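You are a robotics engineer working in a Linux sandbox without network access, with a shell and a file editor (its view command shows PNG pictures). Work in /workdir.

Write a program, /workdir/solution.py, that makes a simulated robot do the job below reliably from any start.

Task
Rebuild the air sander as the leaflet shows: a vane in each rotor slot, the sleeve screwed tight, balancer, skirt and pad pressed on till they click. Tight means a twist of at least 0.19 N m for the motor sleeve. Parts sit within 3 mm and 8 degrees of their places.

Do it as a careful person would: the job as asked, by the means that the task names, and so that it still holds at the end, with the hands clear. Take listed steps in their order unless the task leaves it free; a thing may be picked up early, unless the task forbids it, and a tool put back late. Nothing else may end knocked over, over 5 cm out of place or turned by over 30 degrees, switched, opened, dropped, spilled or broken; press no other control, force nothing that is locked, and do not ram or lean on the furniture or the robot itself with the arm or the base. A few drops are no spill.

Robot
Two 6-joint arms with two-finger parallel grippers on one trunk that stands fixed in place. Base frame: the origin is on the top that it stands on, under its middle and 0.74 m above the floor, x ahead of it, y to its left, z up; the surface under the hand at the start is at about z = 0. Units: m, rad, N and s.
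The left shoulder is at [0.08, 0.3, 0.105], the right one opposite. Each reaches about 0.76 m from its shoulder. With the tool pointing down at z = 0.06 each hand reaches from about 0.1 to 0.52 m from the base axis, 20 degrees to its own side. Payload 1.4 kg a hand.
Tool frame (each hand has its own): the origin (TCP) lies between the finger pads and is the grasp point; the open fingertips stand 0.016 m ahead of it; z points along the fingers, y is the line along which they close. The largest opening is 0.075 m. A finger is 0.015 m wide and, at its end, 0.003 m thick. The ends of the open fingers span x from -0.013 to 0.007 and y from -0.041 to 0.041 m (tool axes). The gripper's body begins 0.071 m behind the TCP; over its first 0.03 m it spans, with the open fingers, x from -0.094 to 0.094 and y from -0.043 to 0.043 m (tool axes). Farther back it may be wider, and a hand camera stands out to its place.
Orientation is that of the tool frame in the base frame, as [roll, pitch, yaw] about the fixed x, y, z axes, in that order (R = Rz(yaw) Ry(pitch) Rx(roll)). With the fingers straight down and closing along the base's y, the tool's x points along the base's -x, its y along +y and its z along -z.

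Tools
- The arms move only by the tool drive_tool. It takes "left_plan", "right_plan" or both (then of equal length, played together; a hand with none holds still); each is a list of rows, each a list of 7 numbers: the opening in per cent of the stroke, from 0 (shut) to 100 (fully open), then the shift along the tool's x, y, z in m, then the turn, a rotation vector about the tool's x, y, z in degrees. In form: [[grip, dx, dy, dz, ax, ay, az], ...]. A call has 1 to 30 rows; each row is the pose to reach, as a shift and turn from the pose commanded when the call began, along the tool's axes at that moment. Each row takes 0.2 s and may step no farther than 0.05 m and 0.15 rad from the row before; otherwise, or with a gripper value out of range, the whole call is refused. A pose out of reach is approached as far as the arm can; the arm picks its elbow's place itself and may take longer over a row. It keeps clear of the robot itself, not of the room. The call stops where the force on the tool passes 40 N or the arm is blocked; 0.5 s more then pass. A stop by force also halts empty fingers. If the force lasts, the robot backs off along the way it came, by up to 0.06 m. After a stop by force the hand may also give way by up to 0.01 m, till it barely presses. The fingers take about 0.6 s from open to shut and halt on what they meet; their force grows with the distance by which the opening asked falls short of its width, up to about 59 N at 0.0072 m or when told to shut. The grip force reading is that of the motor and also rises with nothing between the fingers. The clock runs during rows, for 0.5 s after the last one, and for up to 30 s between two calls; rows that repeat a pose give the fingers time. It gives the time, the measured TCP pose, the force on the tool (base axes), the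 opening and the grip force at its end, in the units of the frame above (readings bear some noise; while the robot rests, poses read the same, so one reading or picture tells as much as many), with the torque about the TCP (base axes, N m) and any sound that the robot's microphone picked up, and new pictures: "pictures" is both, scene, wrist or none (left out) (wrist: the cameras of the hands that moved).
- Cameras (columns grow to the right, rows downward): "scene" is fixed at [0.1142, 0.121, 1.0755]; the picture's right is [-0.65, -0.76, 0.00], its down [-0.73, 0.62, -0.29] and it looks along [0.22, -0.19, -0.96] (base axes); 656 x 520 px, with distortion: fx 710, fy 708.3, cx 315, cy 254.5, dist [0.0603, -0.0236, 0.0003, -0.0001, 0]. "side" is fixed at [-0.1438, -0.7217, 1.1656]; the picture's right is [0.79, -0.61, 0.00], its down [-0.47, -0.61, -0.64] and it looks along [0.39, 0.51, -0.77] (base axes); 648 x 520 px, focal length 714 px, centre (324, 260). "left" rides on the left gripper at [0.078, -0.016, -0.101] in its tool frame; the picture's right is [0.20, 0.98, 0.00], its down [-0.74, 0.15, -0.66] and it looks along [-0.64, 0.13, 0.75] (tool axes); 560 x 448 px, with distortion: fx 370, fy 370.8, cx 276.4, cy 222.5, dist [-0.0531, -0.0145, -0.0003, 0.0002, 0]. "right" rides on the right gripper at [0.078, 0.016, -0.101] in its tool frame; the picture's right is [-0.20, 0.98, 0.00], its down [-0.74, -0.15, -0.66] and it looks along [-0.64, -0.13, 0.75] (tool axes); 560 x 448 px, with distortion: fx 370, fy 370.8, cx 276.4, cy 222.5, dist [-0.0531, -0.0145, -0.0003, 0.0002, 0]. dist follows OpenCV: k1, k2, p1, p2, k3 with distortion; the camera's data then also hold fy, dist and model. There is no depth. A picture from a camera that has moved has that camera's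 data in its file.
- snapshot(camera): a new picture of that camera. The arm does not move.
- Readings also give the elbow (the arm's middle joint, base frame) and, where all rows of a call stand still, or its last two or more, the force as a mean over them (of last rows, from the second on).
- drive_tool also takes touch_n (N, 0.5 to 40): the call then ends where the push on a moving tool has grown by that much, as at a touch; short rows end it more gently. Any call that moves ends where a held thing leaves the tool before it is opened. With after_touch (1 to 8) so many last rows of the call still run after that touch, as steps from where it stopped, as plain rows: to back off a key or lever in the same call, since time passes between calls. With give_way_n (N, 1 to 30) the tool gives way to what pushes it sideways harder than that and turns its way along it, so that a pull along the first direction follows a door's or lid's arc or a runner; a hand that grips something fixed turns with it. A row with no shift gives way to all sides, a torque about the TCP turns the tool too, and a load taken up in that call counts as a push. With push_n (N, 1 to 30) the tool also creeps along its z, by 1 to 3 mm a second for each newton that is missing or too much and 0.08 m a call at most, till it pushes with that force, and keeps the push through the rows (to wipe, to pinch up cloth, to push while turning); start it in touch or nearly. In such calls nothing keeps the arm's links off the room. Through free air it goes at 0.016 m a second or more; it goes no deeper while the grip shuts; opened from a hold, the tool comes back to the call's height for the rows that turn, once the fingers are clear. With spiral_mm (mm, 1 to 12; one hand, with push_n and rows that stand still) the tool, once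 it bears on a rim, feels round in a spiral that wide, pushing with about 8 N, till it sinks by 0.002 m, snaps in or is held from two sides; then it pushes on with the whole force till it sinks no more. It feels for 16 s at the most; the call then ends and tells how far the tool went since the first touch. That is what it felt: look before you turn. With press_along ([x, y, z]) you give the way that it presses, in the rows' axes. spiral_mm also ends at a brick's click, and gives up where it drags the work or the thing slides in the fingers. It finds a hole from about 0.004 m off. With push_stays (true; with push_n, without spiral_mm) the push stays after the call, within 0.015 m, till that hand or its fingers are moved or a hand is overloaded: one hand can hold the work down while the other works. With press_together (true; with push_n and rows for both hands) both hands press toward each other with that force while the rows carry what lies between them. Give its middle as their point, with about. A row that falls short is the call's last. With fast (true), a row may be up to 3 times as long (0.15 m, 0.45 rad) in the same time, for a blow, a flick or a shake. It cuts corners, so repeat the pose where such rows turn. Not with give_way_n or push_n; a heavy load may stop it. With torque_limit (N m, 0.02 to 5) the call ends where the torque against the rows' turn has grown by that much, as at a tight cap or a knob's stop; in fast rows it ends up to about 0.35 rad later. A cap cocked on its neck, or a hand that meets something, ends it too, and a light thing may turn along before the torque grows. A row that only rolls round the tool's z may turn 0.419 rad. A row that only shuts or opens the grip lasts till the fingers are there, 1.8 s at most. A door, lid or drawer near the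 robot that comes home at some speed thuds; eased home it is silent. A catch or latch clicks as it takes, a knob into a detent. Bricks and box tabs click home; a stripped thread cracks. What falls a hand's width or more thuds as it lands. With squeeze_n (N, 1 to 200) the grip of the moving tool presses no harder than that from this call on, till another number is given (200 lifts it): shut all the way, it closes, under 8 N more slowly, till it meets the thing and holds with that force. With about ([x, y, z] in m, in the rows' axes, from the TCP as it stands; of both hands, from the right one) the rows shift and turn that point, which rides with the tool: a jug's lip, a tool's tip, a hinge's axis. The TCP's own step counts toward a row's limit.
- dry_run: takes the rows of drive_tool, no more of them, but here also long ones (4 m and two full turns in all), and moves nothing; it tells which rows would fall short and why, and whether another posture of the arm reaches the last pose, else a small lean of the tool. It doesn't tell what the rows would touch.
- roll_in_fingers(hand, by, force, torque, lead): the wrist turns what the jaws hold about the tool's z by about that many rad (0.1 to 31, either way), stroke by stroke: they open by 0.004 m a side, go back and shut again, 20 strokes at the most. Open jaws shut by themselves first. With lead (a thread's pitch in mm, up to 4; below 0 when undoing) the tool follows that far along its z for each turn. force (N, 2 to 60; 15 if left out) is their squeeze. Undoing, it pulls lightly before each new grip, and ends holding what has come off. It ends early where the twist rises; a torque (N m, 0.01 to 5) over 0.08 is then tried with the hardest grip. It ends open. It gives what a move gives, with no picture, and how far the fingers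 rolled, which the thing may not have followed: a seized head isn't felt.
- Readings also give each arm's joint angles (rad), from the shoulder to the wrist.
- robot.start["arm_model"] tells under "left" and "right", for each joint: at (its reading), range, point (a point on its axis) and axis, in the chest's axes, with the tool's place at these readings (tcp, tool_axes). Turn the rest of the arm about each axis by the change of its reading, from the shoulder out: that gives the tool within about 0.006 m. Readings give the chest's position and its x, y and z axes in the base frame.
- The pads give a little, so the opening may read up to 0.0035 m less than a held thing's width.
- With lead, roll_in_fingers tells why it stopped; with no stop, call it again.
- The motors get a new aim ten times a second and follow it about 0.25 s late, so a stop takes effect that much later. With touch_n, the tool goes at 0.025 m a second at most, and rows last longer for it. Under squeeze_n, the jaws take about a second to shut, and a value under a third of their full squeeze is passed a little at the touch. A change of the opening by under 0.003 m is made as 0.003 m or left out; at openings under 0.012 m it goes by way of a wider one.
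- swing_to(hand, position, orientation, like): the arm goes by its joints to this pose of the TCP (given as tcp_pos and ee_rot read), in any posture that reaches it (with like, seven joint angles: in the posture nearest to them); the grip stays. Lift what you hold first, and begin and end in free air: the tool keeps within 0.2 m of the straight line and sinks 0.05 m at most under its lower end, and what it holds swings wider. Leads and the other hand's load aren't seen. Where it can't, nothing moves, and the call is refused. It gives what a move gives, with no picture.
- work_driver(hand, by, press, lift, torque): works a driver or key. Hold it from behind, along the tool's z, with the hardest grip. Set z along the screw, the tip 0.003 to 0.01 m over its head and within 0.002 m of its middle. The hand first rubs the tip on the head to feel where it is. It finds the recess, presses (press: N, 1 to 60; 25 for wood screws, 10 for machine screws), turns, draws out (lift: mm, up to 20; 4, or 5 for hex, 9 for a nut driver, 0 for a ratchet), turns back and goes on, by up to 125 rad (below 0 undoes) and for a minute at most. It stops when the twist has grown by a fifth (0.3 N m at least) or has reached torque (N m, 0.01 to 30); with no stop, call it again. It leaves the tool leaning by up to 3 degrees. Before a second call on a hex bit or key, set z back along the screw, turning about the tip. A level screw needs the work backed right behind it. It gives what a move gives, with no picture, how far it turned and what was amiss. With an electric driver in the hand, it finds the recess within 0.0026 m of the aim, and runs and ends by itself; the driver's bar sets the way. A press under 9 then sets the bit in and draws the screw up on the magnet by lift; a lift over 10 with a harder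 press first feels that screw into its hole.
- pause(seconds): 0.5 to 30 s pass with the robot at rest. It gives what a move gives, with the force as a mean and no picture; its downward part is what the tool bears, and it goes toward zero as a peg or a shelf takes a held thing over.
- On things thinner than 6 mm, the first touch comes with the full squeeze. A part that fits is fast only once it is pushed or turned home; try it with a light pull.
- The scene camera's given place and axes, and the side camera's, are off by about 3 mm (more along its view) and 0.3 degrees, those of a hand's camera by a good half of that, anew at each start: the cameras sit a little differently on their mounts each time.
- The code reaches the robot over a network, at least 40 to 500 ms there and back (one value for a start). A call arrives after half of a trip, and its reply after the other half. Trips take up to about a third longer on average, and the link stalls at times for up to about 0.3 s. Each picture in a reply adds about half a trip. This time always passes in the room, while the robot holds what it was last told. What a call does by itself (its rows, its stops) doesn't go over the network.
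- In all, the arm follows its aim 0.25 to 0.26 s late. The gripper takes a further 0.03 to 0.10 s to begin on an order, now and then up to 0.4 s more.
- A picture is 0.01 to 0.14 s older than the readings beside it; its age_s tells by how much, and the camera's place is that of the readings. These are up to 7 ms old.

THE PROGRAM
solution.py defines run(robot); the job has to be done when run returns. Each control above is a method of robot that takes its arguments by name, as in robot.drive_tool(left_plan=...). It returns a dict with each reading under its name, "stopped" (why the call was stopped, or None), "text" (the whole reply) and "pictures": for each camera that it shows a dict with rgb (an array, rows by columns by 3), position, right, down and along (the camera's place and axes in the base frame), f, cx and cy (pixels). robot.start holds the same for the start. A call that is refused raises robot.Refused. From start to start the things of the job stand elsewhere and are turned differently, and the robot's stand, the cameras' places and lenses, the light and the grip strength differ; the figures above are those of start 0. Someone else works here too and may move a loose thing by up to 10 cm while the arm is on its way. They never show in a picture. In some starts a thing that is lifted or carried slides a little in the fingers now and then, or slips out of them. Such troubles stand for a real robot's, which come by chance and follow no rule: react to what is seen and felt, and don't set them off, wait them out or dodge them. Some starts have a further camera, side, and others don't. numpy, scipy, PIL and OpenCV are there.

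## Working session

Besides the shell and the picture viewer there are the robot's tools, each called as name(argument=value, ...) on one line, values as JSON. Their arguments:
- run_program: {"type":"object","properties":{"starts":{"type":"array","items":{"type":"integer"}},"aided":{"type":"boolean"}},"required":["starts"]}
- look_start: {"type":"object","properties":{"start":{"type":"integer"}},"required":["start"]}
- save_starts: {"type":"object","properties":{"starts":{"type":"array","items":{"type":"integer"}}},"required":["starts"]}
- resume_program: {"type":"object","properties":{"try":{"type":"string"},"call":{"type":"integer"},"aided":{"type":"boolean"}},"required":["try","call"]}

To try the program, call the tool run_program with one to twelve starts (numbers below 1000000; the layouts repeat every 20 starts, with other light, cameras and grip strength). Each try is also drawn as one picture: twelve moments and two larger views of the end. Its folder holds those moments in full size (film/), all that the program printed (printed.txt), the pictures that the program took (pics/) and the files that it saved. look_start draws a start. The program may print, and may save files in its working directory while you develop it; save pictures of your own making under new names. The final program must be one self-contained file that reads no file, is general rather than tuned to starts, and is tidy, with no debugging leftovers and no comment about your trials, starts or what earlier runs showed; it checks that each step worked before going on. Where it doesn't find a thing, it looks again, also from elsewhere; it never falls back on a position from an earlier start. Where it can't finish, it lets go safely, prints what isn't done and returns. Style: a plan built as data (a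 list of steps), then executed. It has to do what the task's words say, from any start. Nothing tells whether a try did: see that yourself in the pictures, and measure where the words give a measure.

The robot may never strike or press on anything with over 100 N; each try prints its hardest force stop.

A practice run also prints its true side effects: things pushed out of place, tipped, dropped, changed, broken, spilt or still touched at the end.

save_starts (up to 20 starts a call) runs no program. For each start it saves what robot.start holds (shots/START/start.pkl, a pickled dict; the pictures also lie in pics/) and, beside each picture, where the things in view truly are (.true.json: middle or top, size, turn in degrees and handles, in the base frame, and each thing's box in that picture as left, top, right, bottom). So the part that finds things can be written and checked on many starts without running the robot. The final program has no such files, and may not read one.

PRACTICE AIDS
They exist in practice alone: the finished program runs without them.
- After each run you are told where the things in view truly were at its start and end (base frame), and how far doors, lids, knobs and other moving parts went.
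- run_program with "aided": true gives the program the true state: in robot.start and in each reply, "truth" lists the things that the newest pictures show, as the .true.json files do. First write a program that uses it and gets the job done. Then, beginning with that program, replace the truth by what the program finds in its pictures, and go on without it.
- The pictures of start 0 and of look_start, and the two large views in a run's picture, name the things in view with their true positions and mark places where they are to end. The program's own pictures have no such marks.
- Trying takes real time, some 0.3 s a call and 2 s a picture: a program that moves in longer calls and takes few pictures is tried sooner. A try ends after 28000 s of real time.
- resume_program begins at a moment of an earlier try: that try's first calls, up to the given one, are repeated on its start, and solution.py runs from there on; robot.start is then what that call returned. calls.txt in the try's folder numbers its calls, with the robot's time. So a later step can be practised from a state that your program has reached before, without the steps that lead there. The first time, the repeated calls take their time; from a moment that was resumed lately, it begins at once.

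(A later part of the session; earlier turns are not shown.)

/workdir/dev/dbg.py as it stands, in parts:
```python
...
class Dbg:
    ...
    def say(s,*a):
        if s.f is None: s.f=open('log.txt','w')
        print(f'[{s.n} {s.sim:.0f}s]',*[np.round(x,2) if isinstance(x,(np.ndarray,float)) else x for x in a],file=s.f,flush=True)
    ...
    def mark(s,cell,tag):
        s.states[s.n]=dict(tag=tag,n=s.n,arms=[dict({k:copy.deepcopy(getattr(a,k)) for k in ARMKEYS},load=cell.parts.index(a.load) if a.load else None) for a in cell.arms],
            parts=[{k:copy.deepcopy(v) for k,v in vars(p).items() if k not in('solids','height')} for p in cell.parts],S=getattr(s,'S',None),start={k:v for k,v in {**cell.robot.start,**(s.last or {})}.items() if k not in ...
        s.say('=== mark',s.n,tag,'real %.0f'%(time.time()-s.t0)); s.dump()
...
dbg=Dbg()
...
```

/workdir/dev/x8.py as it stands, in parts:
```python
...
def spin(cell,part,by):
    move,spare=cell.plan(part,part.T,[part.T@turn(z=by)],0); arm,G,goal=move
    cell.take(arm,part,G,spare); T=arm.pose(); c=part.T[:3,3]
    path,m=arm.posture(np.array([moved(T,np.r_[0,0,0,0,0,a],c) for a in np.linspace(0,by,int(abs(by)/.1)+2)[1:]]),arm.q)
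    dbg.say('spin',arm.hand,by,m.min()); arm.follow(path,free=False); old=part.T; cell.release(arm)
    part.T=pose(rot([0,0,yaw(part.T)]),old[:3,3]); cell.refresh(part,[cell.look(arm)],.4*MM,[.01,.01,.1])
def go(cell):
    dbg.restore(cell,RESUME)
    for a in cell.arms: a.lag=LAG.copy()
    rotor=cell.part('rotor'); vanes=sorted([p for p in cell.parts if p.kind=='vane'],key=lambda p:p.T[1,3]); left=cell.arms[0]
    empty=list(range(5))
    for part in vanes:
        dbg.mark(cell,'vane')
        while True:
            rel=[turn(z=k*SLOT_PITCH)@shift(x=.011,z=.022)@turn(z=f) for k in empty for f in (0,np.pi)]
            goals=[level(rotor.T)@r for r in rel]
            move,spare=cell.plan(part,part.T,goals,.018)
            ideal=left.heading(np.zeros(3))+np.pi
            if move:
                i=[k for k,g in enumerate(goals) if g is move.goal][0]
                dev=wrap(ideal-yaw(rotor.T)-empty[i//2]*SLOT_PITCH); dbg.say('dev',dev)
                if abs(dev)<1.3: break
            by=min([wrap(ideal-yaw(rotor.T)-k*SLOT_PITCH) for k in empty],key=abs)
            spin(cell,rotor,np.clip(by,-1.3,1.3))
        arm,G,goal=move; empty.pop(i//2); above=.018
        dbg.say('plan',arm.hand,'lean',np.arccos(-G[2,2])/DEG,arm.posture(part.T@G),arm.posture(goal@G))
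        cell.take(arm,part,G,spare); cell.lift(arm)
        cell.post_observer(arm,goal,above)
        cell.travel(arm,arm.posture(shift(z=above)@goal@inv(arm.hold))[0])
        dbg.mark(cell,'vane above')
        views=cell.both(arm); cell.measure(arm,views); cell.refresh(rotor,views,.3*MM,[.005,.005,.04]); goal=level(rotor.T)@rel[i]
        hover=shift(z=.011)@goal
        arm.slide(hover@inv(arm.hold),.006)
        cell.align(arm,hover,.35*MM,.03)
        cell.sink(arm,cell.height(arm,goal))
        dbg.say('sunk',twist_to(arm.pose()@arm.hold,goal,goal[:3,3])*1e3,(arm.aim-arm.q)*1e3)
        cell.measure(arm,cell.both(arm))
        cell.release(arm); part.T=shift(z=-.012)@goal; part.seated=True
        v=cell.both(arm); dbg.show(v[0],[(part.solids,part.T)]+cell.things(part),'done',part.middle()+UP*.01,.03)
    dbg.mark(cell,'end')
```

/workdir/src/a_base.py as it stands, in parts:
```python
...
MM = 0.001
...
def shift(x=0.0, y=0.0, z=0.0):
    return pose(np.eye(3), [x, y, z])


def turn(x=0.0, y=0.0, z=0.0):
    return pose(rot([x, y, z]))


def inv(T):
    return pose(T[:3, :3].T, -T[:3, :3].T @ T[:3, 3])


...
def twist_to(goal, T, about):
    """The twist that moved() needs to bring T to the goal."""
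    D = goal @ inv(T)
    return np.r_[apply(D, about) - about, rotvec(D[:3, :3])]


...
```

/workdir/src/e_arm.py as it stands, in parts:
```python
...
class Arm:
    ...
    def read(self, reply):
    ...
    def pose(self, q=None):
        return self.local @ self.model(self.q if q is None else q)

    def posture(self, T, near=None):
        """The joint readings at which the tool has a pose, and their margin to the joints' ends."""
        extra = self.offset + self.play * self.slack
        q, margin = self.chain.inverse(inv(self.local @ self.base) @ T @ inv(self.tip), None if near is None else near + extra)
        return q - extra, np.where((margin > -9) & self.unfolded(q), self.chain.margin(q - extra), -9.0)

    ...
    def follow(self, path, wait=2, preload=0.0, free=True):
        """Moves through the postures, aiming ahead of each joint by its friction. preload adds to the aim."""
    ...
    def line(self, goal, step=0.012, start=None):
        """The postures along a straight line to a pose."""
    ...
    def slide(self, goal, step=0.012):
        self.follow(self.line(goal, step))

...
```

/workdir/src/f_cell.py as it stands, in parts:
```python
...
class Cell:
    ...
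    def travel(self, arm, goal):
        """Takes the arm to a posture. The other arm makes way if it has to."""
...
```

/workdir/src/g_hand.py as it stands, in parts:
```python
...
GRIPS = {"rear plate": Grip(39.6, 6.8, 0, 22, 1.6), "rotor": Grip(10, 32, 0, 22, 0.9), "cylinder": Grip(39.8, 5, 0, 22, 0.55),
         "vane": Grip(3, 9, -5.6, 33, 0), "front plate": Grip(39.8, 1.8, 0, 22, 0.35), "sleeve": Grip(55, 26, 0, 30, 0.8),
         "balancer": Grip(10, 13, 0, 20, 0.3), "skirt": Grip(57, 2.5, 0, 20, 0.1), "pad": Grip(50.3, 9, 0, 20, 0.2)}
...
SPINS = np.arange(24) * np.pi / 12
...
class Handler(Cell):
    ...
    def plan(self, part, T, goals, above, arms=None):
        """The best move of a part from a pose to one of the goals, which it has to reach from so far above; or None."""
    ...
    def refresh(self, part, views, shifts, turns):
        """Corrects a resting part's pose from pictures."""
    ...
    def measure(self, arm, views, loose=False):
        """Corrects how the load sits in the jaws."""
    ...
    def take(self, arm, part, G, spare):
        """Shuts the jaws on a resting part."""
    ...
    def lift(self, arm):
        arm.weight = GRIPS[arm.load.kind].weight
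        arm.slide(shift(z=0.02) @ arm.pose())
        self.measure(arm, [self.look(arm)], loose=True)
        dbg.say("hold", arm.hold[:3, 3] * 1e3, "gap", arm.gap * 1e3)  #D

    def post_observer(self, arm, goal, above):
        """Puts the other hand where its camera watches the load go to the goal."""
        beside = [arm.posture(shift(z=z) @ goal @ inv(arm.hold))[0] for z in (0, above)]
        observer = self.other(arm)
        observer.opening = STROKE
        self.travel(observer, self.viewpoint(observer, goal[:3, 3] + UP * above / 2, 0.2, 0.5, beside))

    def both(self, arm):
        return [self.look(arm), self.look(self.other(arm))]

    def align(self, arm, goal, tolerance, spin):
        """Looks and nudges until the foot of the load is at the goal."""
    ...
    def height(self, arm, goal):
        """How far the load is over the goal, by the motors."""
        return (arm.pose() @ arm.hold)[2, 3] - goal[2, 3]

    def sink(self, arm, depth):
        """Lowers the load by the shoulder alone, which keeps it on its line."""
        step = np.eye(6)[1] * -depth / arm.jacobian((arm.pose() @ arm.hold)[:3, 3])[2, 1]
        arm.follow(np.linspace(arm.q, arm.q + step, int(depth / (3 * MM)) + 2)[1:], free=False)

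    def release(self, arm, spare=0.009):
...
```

View /workdir/v/a.png

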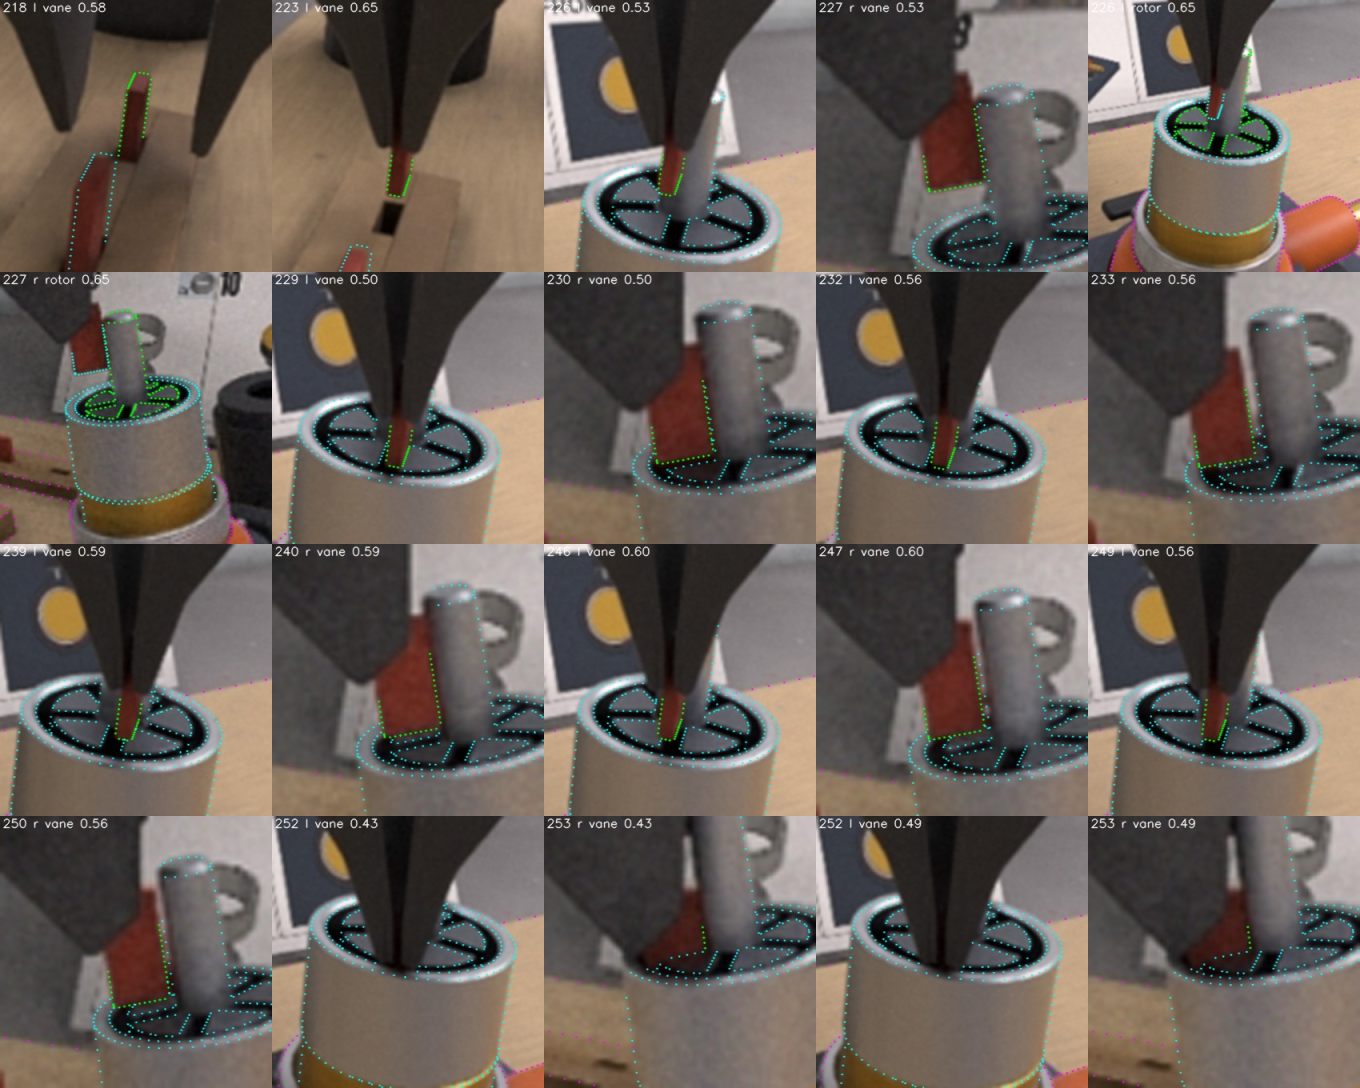

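```bash
cd /workdir; sed -i 's/"vane": Grip(3, 9, -5.6, 33, 0)/"vane": Grip(3, 9, -4.6, 33, 0)/' src/g_hand.py; python3 - <<'E'
p='dev/x8.py'; s=open(p).read()
s=s.replace("shift(x=.011,z=.022)","shift(x=.011,z=.023)").replace("hover=shift(z=.011)@goal","hover=shift(z=.010)@goal").replace("shift(z=-.012)","shift(z=-.013)")
s=s.replace("""        cell.measure(arm,cell.both(arm))
        cell.release""","        cell.release")
s=s.replace("    dbg.mark(cell,'end')\n",'''    for kind,z,entry,clear in (('front plate',111,26,26),('sleeve',80,0,57)):
        part=cell.part(kind); dbg.mark(cell,kind); seat=shift(z=z*MM); above=(clear+10)*MM
        move,spare=cell.plan(part,part.T,[seat@turn(z=a) for a in SPINS],above); arm,G,goal=move
        cell.take(arm,part,G,spare); cell.lift(arm)
        cell.post_observer(arm,goal,above)
        cell.travel(arm,arm.posture(shift(z=above)@goal@inv(arm.hold))[0])
        cell.align(arm,shift(z=above)@goal,1.2*MM,.3)
        hover=shift(z=(entry+3.5)*MM)@goal
        arm.slide(hover@inv(arm.hold),.006)
        cell.align(arm,hover,.4*MM,.3)
        dbg.mark(cell,kind+' hover')
        if kind=='sleeve': break
        cell.sink(arm,.009); dbg.say('sunk',twist_to(arm.pose()@arm.hold,goal,goal[:3,3])*1e3,(arm.aim-arm.q)*1e3)
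        arm.follow(arm.line(shift(z=-cell.height(arm,goal)-.003)@arm.pose(),.004),free=False)
        dbg.say('sunk',twist_to(arm.pose()@arm.hold,goal,goal[:3,3])*1e3,(arm.aim-arm.q)*1e3)
        cell.measure(arm,cell.both(arm))
        cell.release(arm)
        cell.refresh(part,cell.both(arm),[1*MM,1*MM,2*MM],[.02,.02,.05]); part.seated=True
''')
open(p,'w').write(s)
E
dev/mk x8.py 9 0 208
```

```text
(no output)
```

resume_program(try="009_start0", call=208, aided=true)

```text
start 0: the program crashed; ended at 580 s after 317 calls; force stops 0; side effects: sander front is still touched; picture: runs/012_start0/film.png
truly, at the start (base frame, m): rear end plate middle [0.256, -0.159, 0.021], turned -102.0 degrees; rotor middle [0.5, -0.097, 0.04], turned 109.0 degrees; motor cylinder middle [0.331, 0.326, 0.023], turned -84.0 degrees; vane middle [0.465, 0.28, 0.022], turned -90.0 degrees; vane middle [0.465, 0.242, 0.022], turned -90.0 degrees; vane middle [0.465, 0.204, 0.022], turned -90.0 degrees; vane middle [0.465, 0.166, 0.022], turned -90.0 degrees; vane middle [0.465, 0.128, 0.022], turned -90.0 degrees; front end plate middle [0.235, -0.007, 0.018], turned -140.0 degrees; motor sleeve middle [0.481, 0.01, 0.039], turned -32.0 degrees; balancer middle [0.368, -0.244, 0.022], turned 132.0 degrees; dust skirt middle [0.376, -0.388, 0.019], turned 117.0 degrees; sanding pad middle [0.484, -0.369, 0.023], turned 1.0 degrees; clamped sander body middle [0.36, -0.027, 0.046], turned -90.0 degrees; sander work board middle [0.365, -0.02, 0.012], turned -90.0 degrees; leaflet middle [0.646, 0.005, 0.133], turned -91.0 degrees
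truly, at the end (base frame, m): rear end plate middle [0.36, -0.016, 0.083], turned -71.0 degrees; rotor middle [0.36, -0.016, 0.109], turned -13.0 degrees; motor cylinder middle [0.36, -0.016, 0.1], turned -124.0 degrees; vane middle [0.366, -0.006, 0.101], turned -116.0 degrees; vane middle [0.353, -0.007, 0.101], turned -48.0 degrees; vane middle [0.268, 0.155, 0.022], turned 104.0 degrees; vane middle [0.361, -0.027, 0.101], turned 92.0 degrees; vane middle [0.371, -0.019, 0.101], turned 163.0 degrees; front end plate middle [0.238, -0.005, 0.039], turned -140.0 degrees; motor sleeve middle [0.481, 0.01, 0.039], turned -32.0 degrees; balancer middle [0.368, -0.244, 0.022], turned 132.0 degrees; dust skirt middle [0.376, -0.388, 0.018], turned 117.0 degrees; sanding pad middle [0.484, -0.369, 0.023], turned 1.0 degrees; clamped sander body middle [0.36, -0.027, 0.046], turned -90.0 degrees; sander work board middle [0.365, -0.02, 0.012], turned -90.0 degrees; leaflet middle [0.646, 0.005, 0.133], turned -91.0 degrees
real 891.3065466880798
Traceback (most recent call last):
  File "solution.py", line 1196, in run
    try: go(cell)
         ~~^^^^^^
  File "solution.py", line 1241, in go
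    cell.post_observer(arm,goal,above)
    ~~~~~~~~~~~~~~~~~~^^^^^^^^^^^^^^^^
  File "solution.py", line 1081, in post_observer
    self.travel(observer, self.viewpoint(observer, goal[:3, 3] + UP * above / 2, 0.2, 0.5, beside))
    ~~~~~~~~~~~^^^^^^^^^^^^^^^^^^^^^^^^^^^^^^^^^^^^^^^^^^^^^^^^^^^^^^^^^^^^^^^^^^^^^^^^^^^^^^^^^^^^
  File "solution.py", line 936, in travel
    self.go(arm, corners)
    ~~~~~~~^^^^^^^^^^^^^^
  File "solution.py", line 944, in go
    arm.follow(path, wait=1)
    ~~~~~~~~~~^^^^^^^^^^^^^^
  File "solution.py", line 721, in follow
    self.send(aims + aims[-1:] * wait, 0.12 if free else 0.6)
    ~~~~~~~~~^^^^^^^^^^^^^^^^^^^^^^^^^^^^^^^^^^^^^^^^^^^^^^^^
  File "solution.py", line 706, in send
    raise Failed(f"the {self.hand} arm was stopped: {reply['stopped'] or 'it fell short'}")
<run_path>.Failed: the left arm was stopped: stopped in row 10 (left hand): the arm was blocked (arm near the other arm); the commanded pose is now the measured one
```

```bash
cd /workdir && ls && ls src dev runs && wc -l src/*.py dev/*.py && cat src/a_base.py src/b_vis.py
```

```text
__pycache__
dev
pics
runs
shots
solution.py
src
start0
v
dev:
a1.py
a2.py
a3.py
a4.py
a5.py
a6.py
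a7.py
a8.py
a9.py
b1.py
b2.py
cal.pkl
dbg.py
dv.py
dw.py
geo.py
kin.py
mk
mont.py
ov.py
steps.pkl
t.py
vis.py
x1.py
x2.py
x3.py
x4.py
x5.py
x6.py
x7.py
x8.py
xlib.py

runs:
002_start9
003_start0
004_start0
005_start0
005_start12
005_start3
005_start9
006_start0
006_start3
006_start32
006_start9
007_start3
007_start9
008_start0
008_start3
008_start9
009_start0
009_start1
009_start3
010_start0
011_start0
012_start0

src:
a_base.py
b_vis.py
c_models.py
d_chain.py
e_arm.py
f_cell.py
g_hand.py
    89 src/a_base.py
   334 src/b_vis.py
   102 src/c_models.py
    66 src/d_chain.py
   190 src/e_arm.py
   168 src/f_cell.py
   165 src/g_hand.py
    23 dev/a1.py
    18 dev/a2.py
    28 dev/a3.py
    16 dev/a4.py
    15 dev/a5.py
    29 dev/a6.py
    36 dev/a7.py
    16 dev/a8.py
    34 dev/a9.py
    40 dev/b1.py
    70 dev/b2.py
    59 dev/dbg.py
    70 dev/dv.py
    38 dev/dw.py
    21 dev/geo.py
    45 dev/kin.py
    27 dev/mont.py
     8 dev/ov.py
     8 dev/t.py
   255 dev/vis.py
    35 dev/x1.py
    44 dev/x2.py
    32 dev/x3.py
    39 dev/x4.py
    34 dev/x5.py
    53 dev/x6.py
    31 dev/x7.py
    61 dev/x8.py
    19 dev/xlib.py
  2318 total
import copy
import functools
import itertools
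from collections import namedtuple

import cv2
import numpy as np
from scipy.spatial import ConvexHull
from scipy.spatial.transform import Rotation

MM = 0.001
DEG = np.pi / 180
UP = np.array([0.0, 0.0, 1.0])
HANDS = ("left", "right")


# ---------------------------------------------------------------- poses

def rot(vector):
    return cv2.Rodrigues(np.array(vector, float))[0]


def rotvec(R):
    return Rotation.from_matrix(R).as_rotvec()


def unit(v):
    return np.asarray(v, float) / max(np.linalg.norm(v), 1e-12)


def pose(R, p=(0, 0, 0)):
    T = np.eye(4)
    T[:3, :3], T[:3, 3] = R, p
    return T


def shift(x=0.0, y=0.0, z=0.0):
    return pose(np.eye(3), [x, y, z])


def turn(x=0.0, y=0.0, z=0.0):
    return pose(rot([x, y, z]))


def inv(T):
    return pose(T[:3, :3].T, -T[:3, :3].T @ T[:3, 3])


def apply(T, points):
    return np.asarray(points) @ T[:3, :3].T + T[:3, 3]


def moved(T, twist, about):
    """The pose shifted by twist[:3] and turned by twist[3:] about a point."""
    R = rot(twist[3:])
    return pose(R, about + twist[:3] - R @ about) @ T


def twist_to(goal, T, about):
    """The twist that moved() needs to bring T to the goal."""
    D = goal @ inv(T)
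    return np.r_[apply(D, about) - about, rotvec(D[:3, :3])]


def skew(v):
    return np.cross(np.eye(3), v)


def wrap(angle, period=2 * np.pi):
    return (angle + period / 2) % period - period / 2


def tilt(T):
    return np.arccos(np.clip(T[2, 2], -1, 1))


def yaw(T):
    return np.arctan2(T[1, 0] - T[0, 1], T[0, 0] + T[1, 1])


def toward(heading):
    return np.array([np.cos(heading), np.sin(heading), 0.0])


def tool_axes(heading, lean=0.0, roll=0.0):
    """The fingers down, then leaning toward the heading, then rolled about themselves."""
    return rot([0, 0, heading]) @ rot([0, -lean, 0]) @ np.diag([-1.0, 1, -1]) @ rot([0, 0, roll])


# ---------------------------------------------------------------- solids

class Lathe:
    """A turned solid. The profile runs anticlockwise through (radius, height, mark) in mm.

    The mark says when a ring shows in a picture: "c" also as a crease, "-" never, else as an outline."""

    def __init__(self, profile, place=np.eye(4), step=2.0):
        self.place, self.back = place, inv(place)
        self.rz = np.array([p[:2] for p in profile], float) * MM
        marks = [p[2] if len(p) > 2 else "o" for p in profile]
        self.run = np.roll(self.rz, -1, 0) - self.rz
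        length = np.linalg.norm(self.run, axis=1)
        self.normal = np.c_[self.run[:, 1], -self.run[:, 0]] / length[:, None]
        self.real = self.rz[:, 0] + np.roll(self.rz[:, 0], -1) > 0
        self.middle = apply(place, [0, 0, (self.rz[:, 1].max() + self.rz[:, 1].min()) / 2])
        self.reach = np.hypot(self.rz[:, 0].max(), np.ptp(self.rz[:, 1]) / 2)
        ring, angle, wall, share = [], [], [], []
        for i, mark in enumerate(marks):
            if self.rz[i, 0] > 0:
                n = int(np.clip(round(6.28 * self.rz[i, 0] / MM / step / 8), 2, 9)) * 8
                ring += [i] * n
                angle += list(np.arange(n) * 2 * np.pi / n)
            if self.real[i] and self.normal[i, 0] > 0.2 and length[i] > 1.9 * MM and mark != "-":
                n = max(1, round(length[i] / MM / step))
                wall += [i] * n
                share += list((np.arange(n) + 0.5) / n)
        ring, c, s = np.array(ring), np.cos(angle), np.sin(angle)
        points = np.c_[self.rz[ring, 0] * c, self.rz[ring, 0] * s, self.rz[ring, 1]]
        faces = [np.c_[n[:, 0] * c, n[:, 0] * s, n[:, 1]] for n in (self.normal[ring - 1], self.normal[ring])]
        marks = np.array(marks)[ring]
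        self.cloud = apply(place, points)
        self.rows = np.stack([points, np.c_[-s, c, 0 * c]] + faces, 1)[marks != "-"]
        self.creases = marks[marks != "-"] == "c"
        self.wall, self.share = np.array(wall * 2, int), np.array(share * 2)
        self.side = np.repeat([1.0, -1.0], len(wall))

    def edges(self, eye):
        """The points, tangents and outward normals (0 on a crease) of the edges that face the eye."""
        e = apply(self.back, eye)
        rims = facing(self.rows, self.creases, e)
        r, z = (self.rz[self.wall] + self.run[self.wall] * self.share[:, None]).T
        nr, nz = self.normal[self.wall].T
        cosine = (r - nz * (e[2] - z) / nr) / max(np.hypot(e[0], e[1]), 1e-6)
        angle = np.arctan2(e[1], e[0]) + self.side * np.arccos(np.clip(cosine, -1, 1))
        c, s = np.cos(angle), np.sin(angle)
        walls = np.stack([np.c_[r * c, r * s, z], np.c_[-nz * c, -nz * s, nr], np.c_[nr * c, nr * s, nz]], 1)
        rows = np.r_[rims, walls[np.abs(cosine) < 1]] @ self.place[:3, :3].T
        rows[:, 0] += self.place[:3, 3]
        return rows

    def hides(self, points, eye):
        p, e = apply(self.back, points), apply(self.back, eye)
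        d = (e - p) / np.linalg.norm(e - p, axis=1)[:, None]
        (nr, nz), start, run = self.normal[self.real].T, self.rz[self.real], self.run[self.real]
        h = nr * start[:, 0] + nz * start[:, 1] - nz * p[:, 2:]
        g = -nz * d[:, 2:]
        a = nr ** 2 * (d[:, :2] ** 2).sum(1)[:, None] - g * g
        b = nr ** 2 * (d[:, :2] * p[:, :2]).sum(1)[:, None] - g * h
        disc = b * b - a * (nr ** 2 * (p[:, :2] ** 2).sum(1)[:, None] - h * h)
        hit = np.zeros(len(p), bool)
        for sign in (1, -1):
            s = (-b + sign * np.sqrt(np.maximum(disc, 0))) / np.where(np.abs(a) < 1e-12, 1e-12, a)
            r = np.hypot(p[:, :1] + s * d[:, :1], p[:, 1:2] + s * d[:, 1:2]) - start[:, 0]
            z = p[:, 2:] + s * d[:, 2:] - start[:, 1]
            along = (r * run[:, 0] + z * run[:, 1]) / (run ** 2).sum(1)
            on_face = (along >= 0) & (along <= 1) & (np.abs(r * nr + z * nz) < 1e-5)
            hit |= ((disc > -1e-14) & (s > 0.8 * MM) & on_face).any(1)
        return hit

    def distance(self, points):
        p = apply(self.back, points)
        start, run = self.rz[self.real], self.run[self.real]
        r, z = np.hypot(p[:, :1], p[:, 1:2]) - start[:, 0], p[:, 2:] - start[:, 1]
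        along = np.clip((r * run[:, 0] + z * run[:, 1]) / (run ** 2).sum(1), 0, 1)
        crossing = ((z > 0) != (z > run[:, 1])) & ((z * run[:, 0] - r * run[:, 1]) * run[:, 1] > 0)
        return np.hypot(r - along * run[:, 0], z - along * run[:, 1]).min(1) * (1 - 2 * (crossing.sum(1) % 2))


class Block:
    """A convex solid with the given corners in mm. use(a, b) picks the edges that show in pictures."""

    def __init__(self, corners, step=4.0, creases=False, grown=0.0, use=lambda a, b: True):
        corners = np.array(corners, float)
        hull = ConvexHull(corners * MM)
        self.planes = np.unique(hull.equations.round(7), axis=0) - [0, 0, 0, grown * MM]
        self.middle = (corners.max(0) + corners.min(0)) / 2 * MM
        self.reach = np.linalg.norm(corners * MM - self.middle, axis=1).max() + grown * MM
        self.creases, rows, cloud = creases, [], list(corners * MM)
        for i, (face, others) in enumerate(zip(hull.simplices, hull.neighbors)):
            for k, j in enumerate(others):
                a, b = corners[np.sort(np.delete(face, k))]
                f, g = hull.equations[[i, j], :3]
                if i < j and f @ g < 0.99:
                    n = max(1, int(np.linalg.norm(b - a) / step))
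                    points = (a + (b - a) * (np.arange(n)[:, None] + 1) / (n + 1)) * MM
                    cloud += list(points)
                    rows += [(p, unit(b - a), f, g) for p in points] if use(a, b) else []
        self.rows, self.cloud = np.array(rows).reshape(-1, 4, 3), np.array(cloud)

    def edges(self, eye):
        return facing(self.rows, self.creases, eye)

    def hides(self, points, eye):
        far = np.linalg.norm(eye - points, axis=1)
        rate = (eye - points) / far[:, None] @ self.planes[:, :3].T
        s = -(points @ self.planes[:, :3].T + self.planes[:, 3]) / np.where(np.abs(rate) < 1e-9, 1e-9, rate)
        enter = np.maximum(np.where(rate < 0, s, -9).max(1), 0)
        return np.minimum(np.where(rate >= 0, s, 9).min(1), far) - enter > 0.3 * MM

    def distance(self, points):
        return (points @ self.planes[:, :3].T + self.planes[:, 3]).max(1)


def unseen(a, b):
    return False


def box(x0, x1, y0, y1, z0, z1, **options):
    return Block([(x, y, z) for x in (x0, x1) for y in (y0, y1) for z in (z0, z1)], **options)


def facing(rows, creases, eye):
    """Of edge points (place, tangent and the normals of both faces), those that the eye sees as an edge."""
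    p, t, f, g = rows.transpose(1, 0, 2)
    a, b = ((eye - p) * f).sum(1) > 0, ((eye - p) * g).sum(1) > 0
    return np.stack([p, t, (f + g) * (a != b)[:, None]], 1)[(a != b) | (a & b & creases)]


def hidden(points, eye, bodies):
    """Which points the bodies, each a list of solids with its pose, hide from the eye."""
    out = np.zeros(len(points), bool)
    for solids, T in bodies:
        back = inv(T)
        p, e = apply(back, points), apply(back, eye)
        d = (p - e) / np.linalg.norm(p - e, axis=1)[:, None]
        for solid in solids:
            to = solid.middle - e
            near = ~out & (to @ to - (d @ to) ** 2 < solid.reach ** 2)
            if near.any():
                out[near] = solid.hides(p[near], e)
    return out


def clearance(solids, T, bodies, enough=0.02):
    """The least distance between the solids at a pose and the bodies, as far as it is under enough."""
    middles, reaches = np.array([s.middle for s in solids]), np.array([s.reach for s in solids])
    for others, P in bodies:
        there = inv(P) @ T
        back, places = inv(there), apply(there, middles)
        for other in others:
            if (np.linalg.norm(places - other.middle, axis=1) - reaches).min() - other.reach < enough:
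                for i in np.flatnonzero(other.distance(places) - reaches < enough):
                    enough = min(enough, other.distance(apply(there, solids[i].cloud)).min(),
                                 solids[i].distance(apply(back, other.cloud)).min())
    return enough


# ---------------------------------------------------------------- pictures

class View:
    """A picture with its camera's lens and pose, and the bodies that stood in the way when it was taken."""

    def __init__(self, picture):
        self.rgb = picture["rgb"]
        self.smooth = cv2.GaussianBlur(self.rgb.astype(np.float32), (0, 0), 0.7)
        u, _, v = np.linalg.svd(np.c_[picture["right"], picture["down"], picture["along"]])
        self.T = pose(u @ v, picture["position"])
        self.f = np.array([picture["f"], picture.get("fy", picture["f"])])
        self.c = np.array([picture["cx"], picture["cy"]])
        self.dist = np.array(picture.get("dist", np.zeros(5)), float)
        self.screens, self.maps = [], {}

    @property
    def eye(self):
        return self.T[:3, 3]

    def red(self):
        """The same picture with nothing but its red things in it, as bright in shadow as in light."""
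        view, redness = copy.copy(self), self.smooth @ np.float32([1, -2, 1])
        peak = cv2.blur(cv2.dilate(cv2.blur(redness, (3, 3)), np.ones((15, 15))), (7, 7))
        view.smooth, view.maps = np.dstack([redness * 50 / np.maximum(peak, 28)] * 3), {}
        return view

    def project(self, points):
        X = (np.asarray(points) - self.eye) @ self.T[:3, :3]
        xy = X[..., :2] / np.maximum(X[..., 2:], 1e-3)
        x, y = xy[..., 0], xy[..., 1]
        k1, k2, p1, p2, k3 = self.dist
        r2 = np.minimum(x * x + y * y, 1.5)
        bend = np.stack([2 * p1 * x * y + p2 * (r2 + 2 * x * x), p1 * (r2 + 2 * y * y) + 2 * p2 * x * y], -1)
        return (xy * (1 + r2 * (k1 + r2 * (k2 + r2 * k3)))[..., None] + bend) * self.f + self.c

    def inside(self, uv, border=3):
        return ((uv > border) & (uv < np.array(self.rgb.shape[1::-1]) - 1 - border)).all(-1)

    def rays(self, uv):
        lens = np.array([[self.f[0], 0, self.c[0]], [0, self.f[1], self.c[1]], [0, 0, 1]])
        xy = cv2.undistortPoints(np.array(uv, float).reshape(-1, 1, 2), lens, self.dist)[:, 0]
        return np.c_[xy, np.ones(len(xy))] @ self.T[:3, :3].T

    def on_level(self, uv, z):
        d = self.rays(uv)
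        return self.eye + d * ((z - self.eye[2]) / np.minimum(d[:, 2], -1e-6))[:, None]

    def sample(self, uv, image=None):
        uv = np.asarray(uv, np.float32)
        image = self.smooth if image is None else image
        return cv2.remap(image, uv[..., 0], uv[..., 1], cv2.INTER_LINEAR, borderMode=cv2.BORDER_REPLICATE)

    def outline(self, solids, T, others=()):
        """The edge points of a body that show: places, pixels and normals in the picture (outward, on an outline)."""
        eye = apply(inv(T), self.eye)
        rows = np.concatenate([s.edges(eye) for s in solids]) @ T[:3, :3].T
        rows[:, 0] += T[:3, 3]
        rows = rows[self.inside(self.project(rows[:, 0]))]
        p, t, out = rows[~hidden(rows[:, 0], self.eye, [(solids, T), *others, *self.screens])].transpose(1, 0, 2)
        uv = self.project(p)
        along = self.project(p + t * 1e-4) - uv
        normal = np.c_[along[:, 1], -along[:, 0]] / np.maximum(np.linalg.norm(along, axis=1), 1e-9)[:, None]
        outward = ((self.project(p + out * 1e-4) - uv) * normal).sum(1)
        return p, uv, normal * np.where(outward < 0, -1, 1)[:, None]

    def slopes(self, p, uv, about):
        """How the pixels of points move for a shift and for a turn about a point."""
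        grad = np.stack([self.project(p + d) - uv for d in np.eye(3) * 1e-5], -1) * 1e5
        return np.concatenate([grad, np.cross((p - about)[:, None], grad)], -1)

    def match(self, uv, normal, spread):
        """For each edge point, the offset to the likeliest edge in the picture and that edge's strength."""
        reach = int(2.5 * spread + 2.5)
        offsets = np.arange(-reach, reach + 0.1, 0.5)
        line = uv[:, None] + normal[:, None] * offsets[None, :, None]
        along = np.c_[-normal[:, 1], normal[:, 0]][:, None] * 1.3
        colour = (self.sample(line - along) + self.sample(line) + self.sample(line + along)) / 3
        g = np.linalg.norm(colour[:, 2:] - colour[:, :-2], axis=2)
        left, mid, right = g[:, :-2], g[:, 1:-1], g[:, 2:]
        strength = edge_strength(mid)
        score = strength * ((mid >= left) & (mid > right)) * np.exp(-0.5 * (offsets[2:-2] / (1.3 * spread)) ** 2)
        i, k = np.arange(len(uv)), score.argmax(1)
        a, b, c = left[i, k], mid[i, k], right[i, k]
        offset = offsets[2:-2][k] + 0.25 * (a - c) / np.minimum(a - 2 * b + c, -1e-6)
        return np.where(score[i, k] > 0, offset, 0), strength[i, k] * (score[i, k] > 0)

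    def edge_maps(self, blur):
        """How near each pixel lies to a strong edge, for eight directions of the edge's normal."""
        if not self.maps:
            gx, gy = [cv2.Sobel(self.smooth, -1, *d, scale=0.125) for d in ((1, 0), (0, 1))]
            xx, yy, xy = [cv2.transform(a, np.ones((1, 3))) for a in (gx * gx, gy * gy, gx * gy)]
            g, angle = np.sqrt(xx + yy), 0.5 * np.arctan2(2 * xy, xx - yy)
            v, u = np.indices(g.shape, dtype=np.float32)
            sides = [cv2.remap(g, u + s * np.cos(angle), v + s * np.sin(angle), cv2.INTER_LINEAR) for s in (-1, 1)]
            thin = edge_strength(g) * (g >= sides[0]) * (g > sides[1]) * (g > 5)
            self.maps[0] = [thin * np.maximum(0, 1 - (wrap(angle - k * np.pi / 8, np.pi) / 0.5) ** 2) for k in range(8)]
        if blur not in self.maps:
            spread = [cv2.GaussianBlur(m, (0, 0), blur) for m in self.maps[0]]
            self.maps[blur] = (np.minimum(np.array(spread) * 2.5 * blur, 0.8) * 255).astype(np.uint8)
        return self.maps[blur]


def edge_strength(step):
    return np.minimum(step ** 2 / (step ** 2 + 10.0 ** 2) * np.sqrt(np.sqrt(step + 10)) / 2.7, 1)


def spread_of(shifts, turns, R=np.eye(3)):
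    """The covariance of a pose with these standard deviations along and about the axes R."""
    axes = np.kron(np.eye(2), R)
    return axes @ np.diag(np.r_[np.broadcast_to(shifts, 3), np.broadcast_to(turns, 3)] ** 2) @ axes.T


def search(views, solids, T, prior, about, others, count):
    """Poses within the prior at which many of a body's edges lie on edges in the pictures, the best first."""
    root, seen = np.linalg.cholesky(prior), []
    for view in views:
        p, uv, normal = view.outline(solids, T, others)
        keep = np.linspace(0, len(p) - 1, min(len(p), 150)).astype(int)
        if len(p):
            p, uv, normal = p[keep], uv[keep], normal[keep]
            sector = np.rint(np.arctan2(normal[:, 1], normal[:, 0]) * 8 / np.pi).astype(int) % 8
            seen.append((view, uv, sector, view.slopes(p, uv, about) @ root, normal))
    if not seen:
        return []
    across = np.concatenate([np.einsum("ni,nij->nj", normal, J) for *_, J, normal in seen])
    gains, axes = np.linalg.eigh(across.T @ across / len(across))
    pixels = np.sqrt(np.maximum(gains, 1e-9))
    random = np.random.default_rng(0)
    samples = np.r_[np.zeros((1, 6)), random.normal(size=(3000, 6)) * 1.3]
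    blurs = [b for b in (6, 3) if b < pixels.max() * 0.8] + [1.5, 1.5]
    for blur in blurs:
        score = 0
        for view, uv, sector, J, _ in seen:
            maps = view.edge_maps(blur)
            u, v = [np.clip(uv[:, i] + 0.5 + (samples @ axes.T) @ J[:, i].T, 0, maps.shape[2 - i] - 1).astype(int) for i in (0, 1)]
            score = score + maps[sector, v, u].sum(1, dtype=int) / (255 * len(across))
        score, best = score - 0.004 * (samples ** 2).sum(1), []
        while len(best) < 12 and score.max() > -1:
            best.append(samples[score.argmax()])
            score[np.linalg.norm((samples - best[-1]) * pixels, axis=1) < 1.2 * blur] = -2
        steps = random.normal(size=(len(best), 150, 6)) * np.minimum(0.5 * blur / pixels, 0.7)
        steps[:, 0] = 0
        samples = (np.array(best)[:, None] + steps).reshape(-1, 6)
    return [moved(T, root @ axes @ s, about) for s in best[:count]]


class Fit:
    """A body's pose in some pictures, the share of its edges that bear it out, and its covariance about a point."""

    def __init__(self, views, solids, T, prior, about, others=(), start=None, spreads=(2, 1.4, 1, 0.7)):
        info = np.linalg.inv(prior)
        self.T = T if start is None else start
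        for spread in spreads:
            off = twist_to(self.T, T, about)
            H, b, support, self.count = info.copy(), -info @ off, 0.0, 0
            for view in views:
                p, uv, normal = view.outline(solids, self.T, others)
                if len(p):
                    offset, weight = view.match(uv, normal, spread)
                    J = np.einsum("ni,nij->nj", normal, view.slopes(p, uv, about))
                    w = weight / (1 + (offset / spread) ** 2) / (1.0 + 0.25 * spread ** 2)
                    H, b = H + J.T * w @ J, b + J.T @ (w * offset)
                    support += (weight * np.exp(-0.5 * (offset / 0.8) ** 2)).sum()
                    self.count += len(p)
            self.T = moved(self.T, np.linalg.solve(H, b), about)
        self.cov, self.quality = np.linalg.inv(H), support / max(self.count, 1)
        self.score = support / (self.count + 5) - 0.003 * off @ info @ off


def locate(views, solids, T, prior, about, others=(), tries=3):
    """The best fit of a body that is thought to be at T, give or take the prior."""
    starts = search(views, solids, T, prior, about, others, tries) or [T]
    return max((Fit(views, solids, T, prior, about, others, start) for start in starts), key=lambda fit: fit.score)
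```

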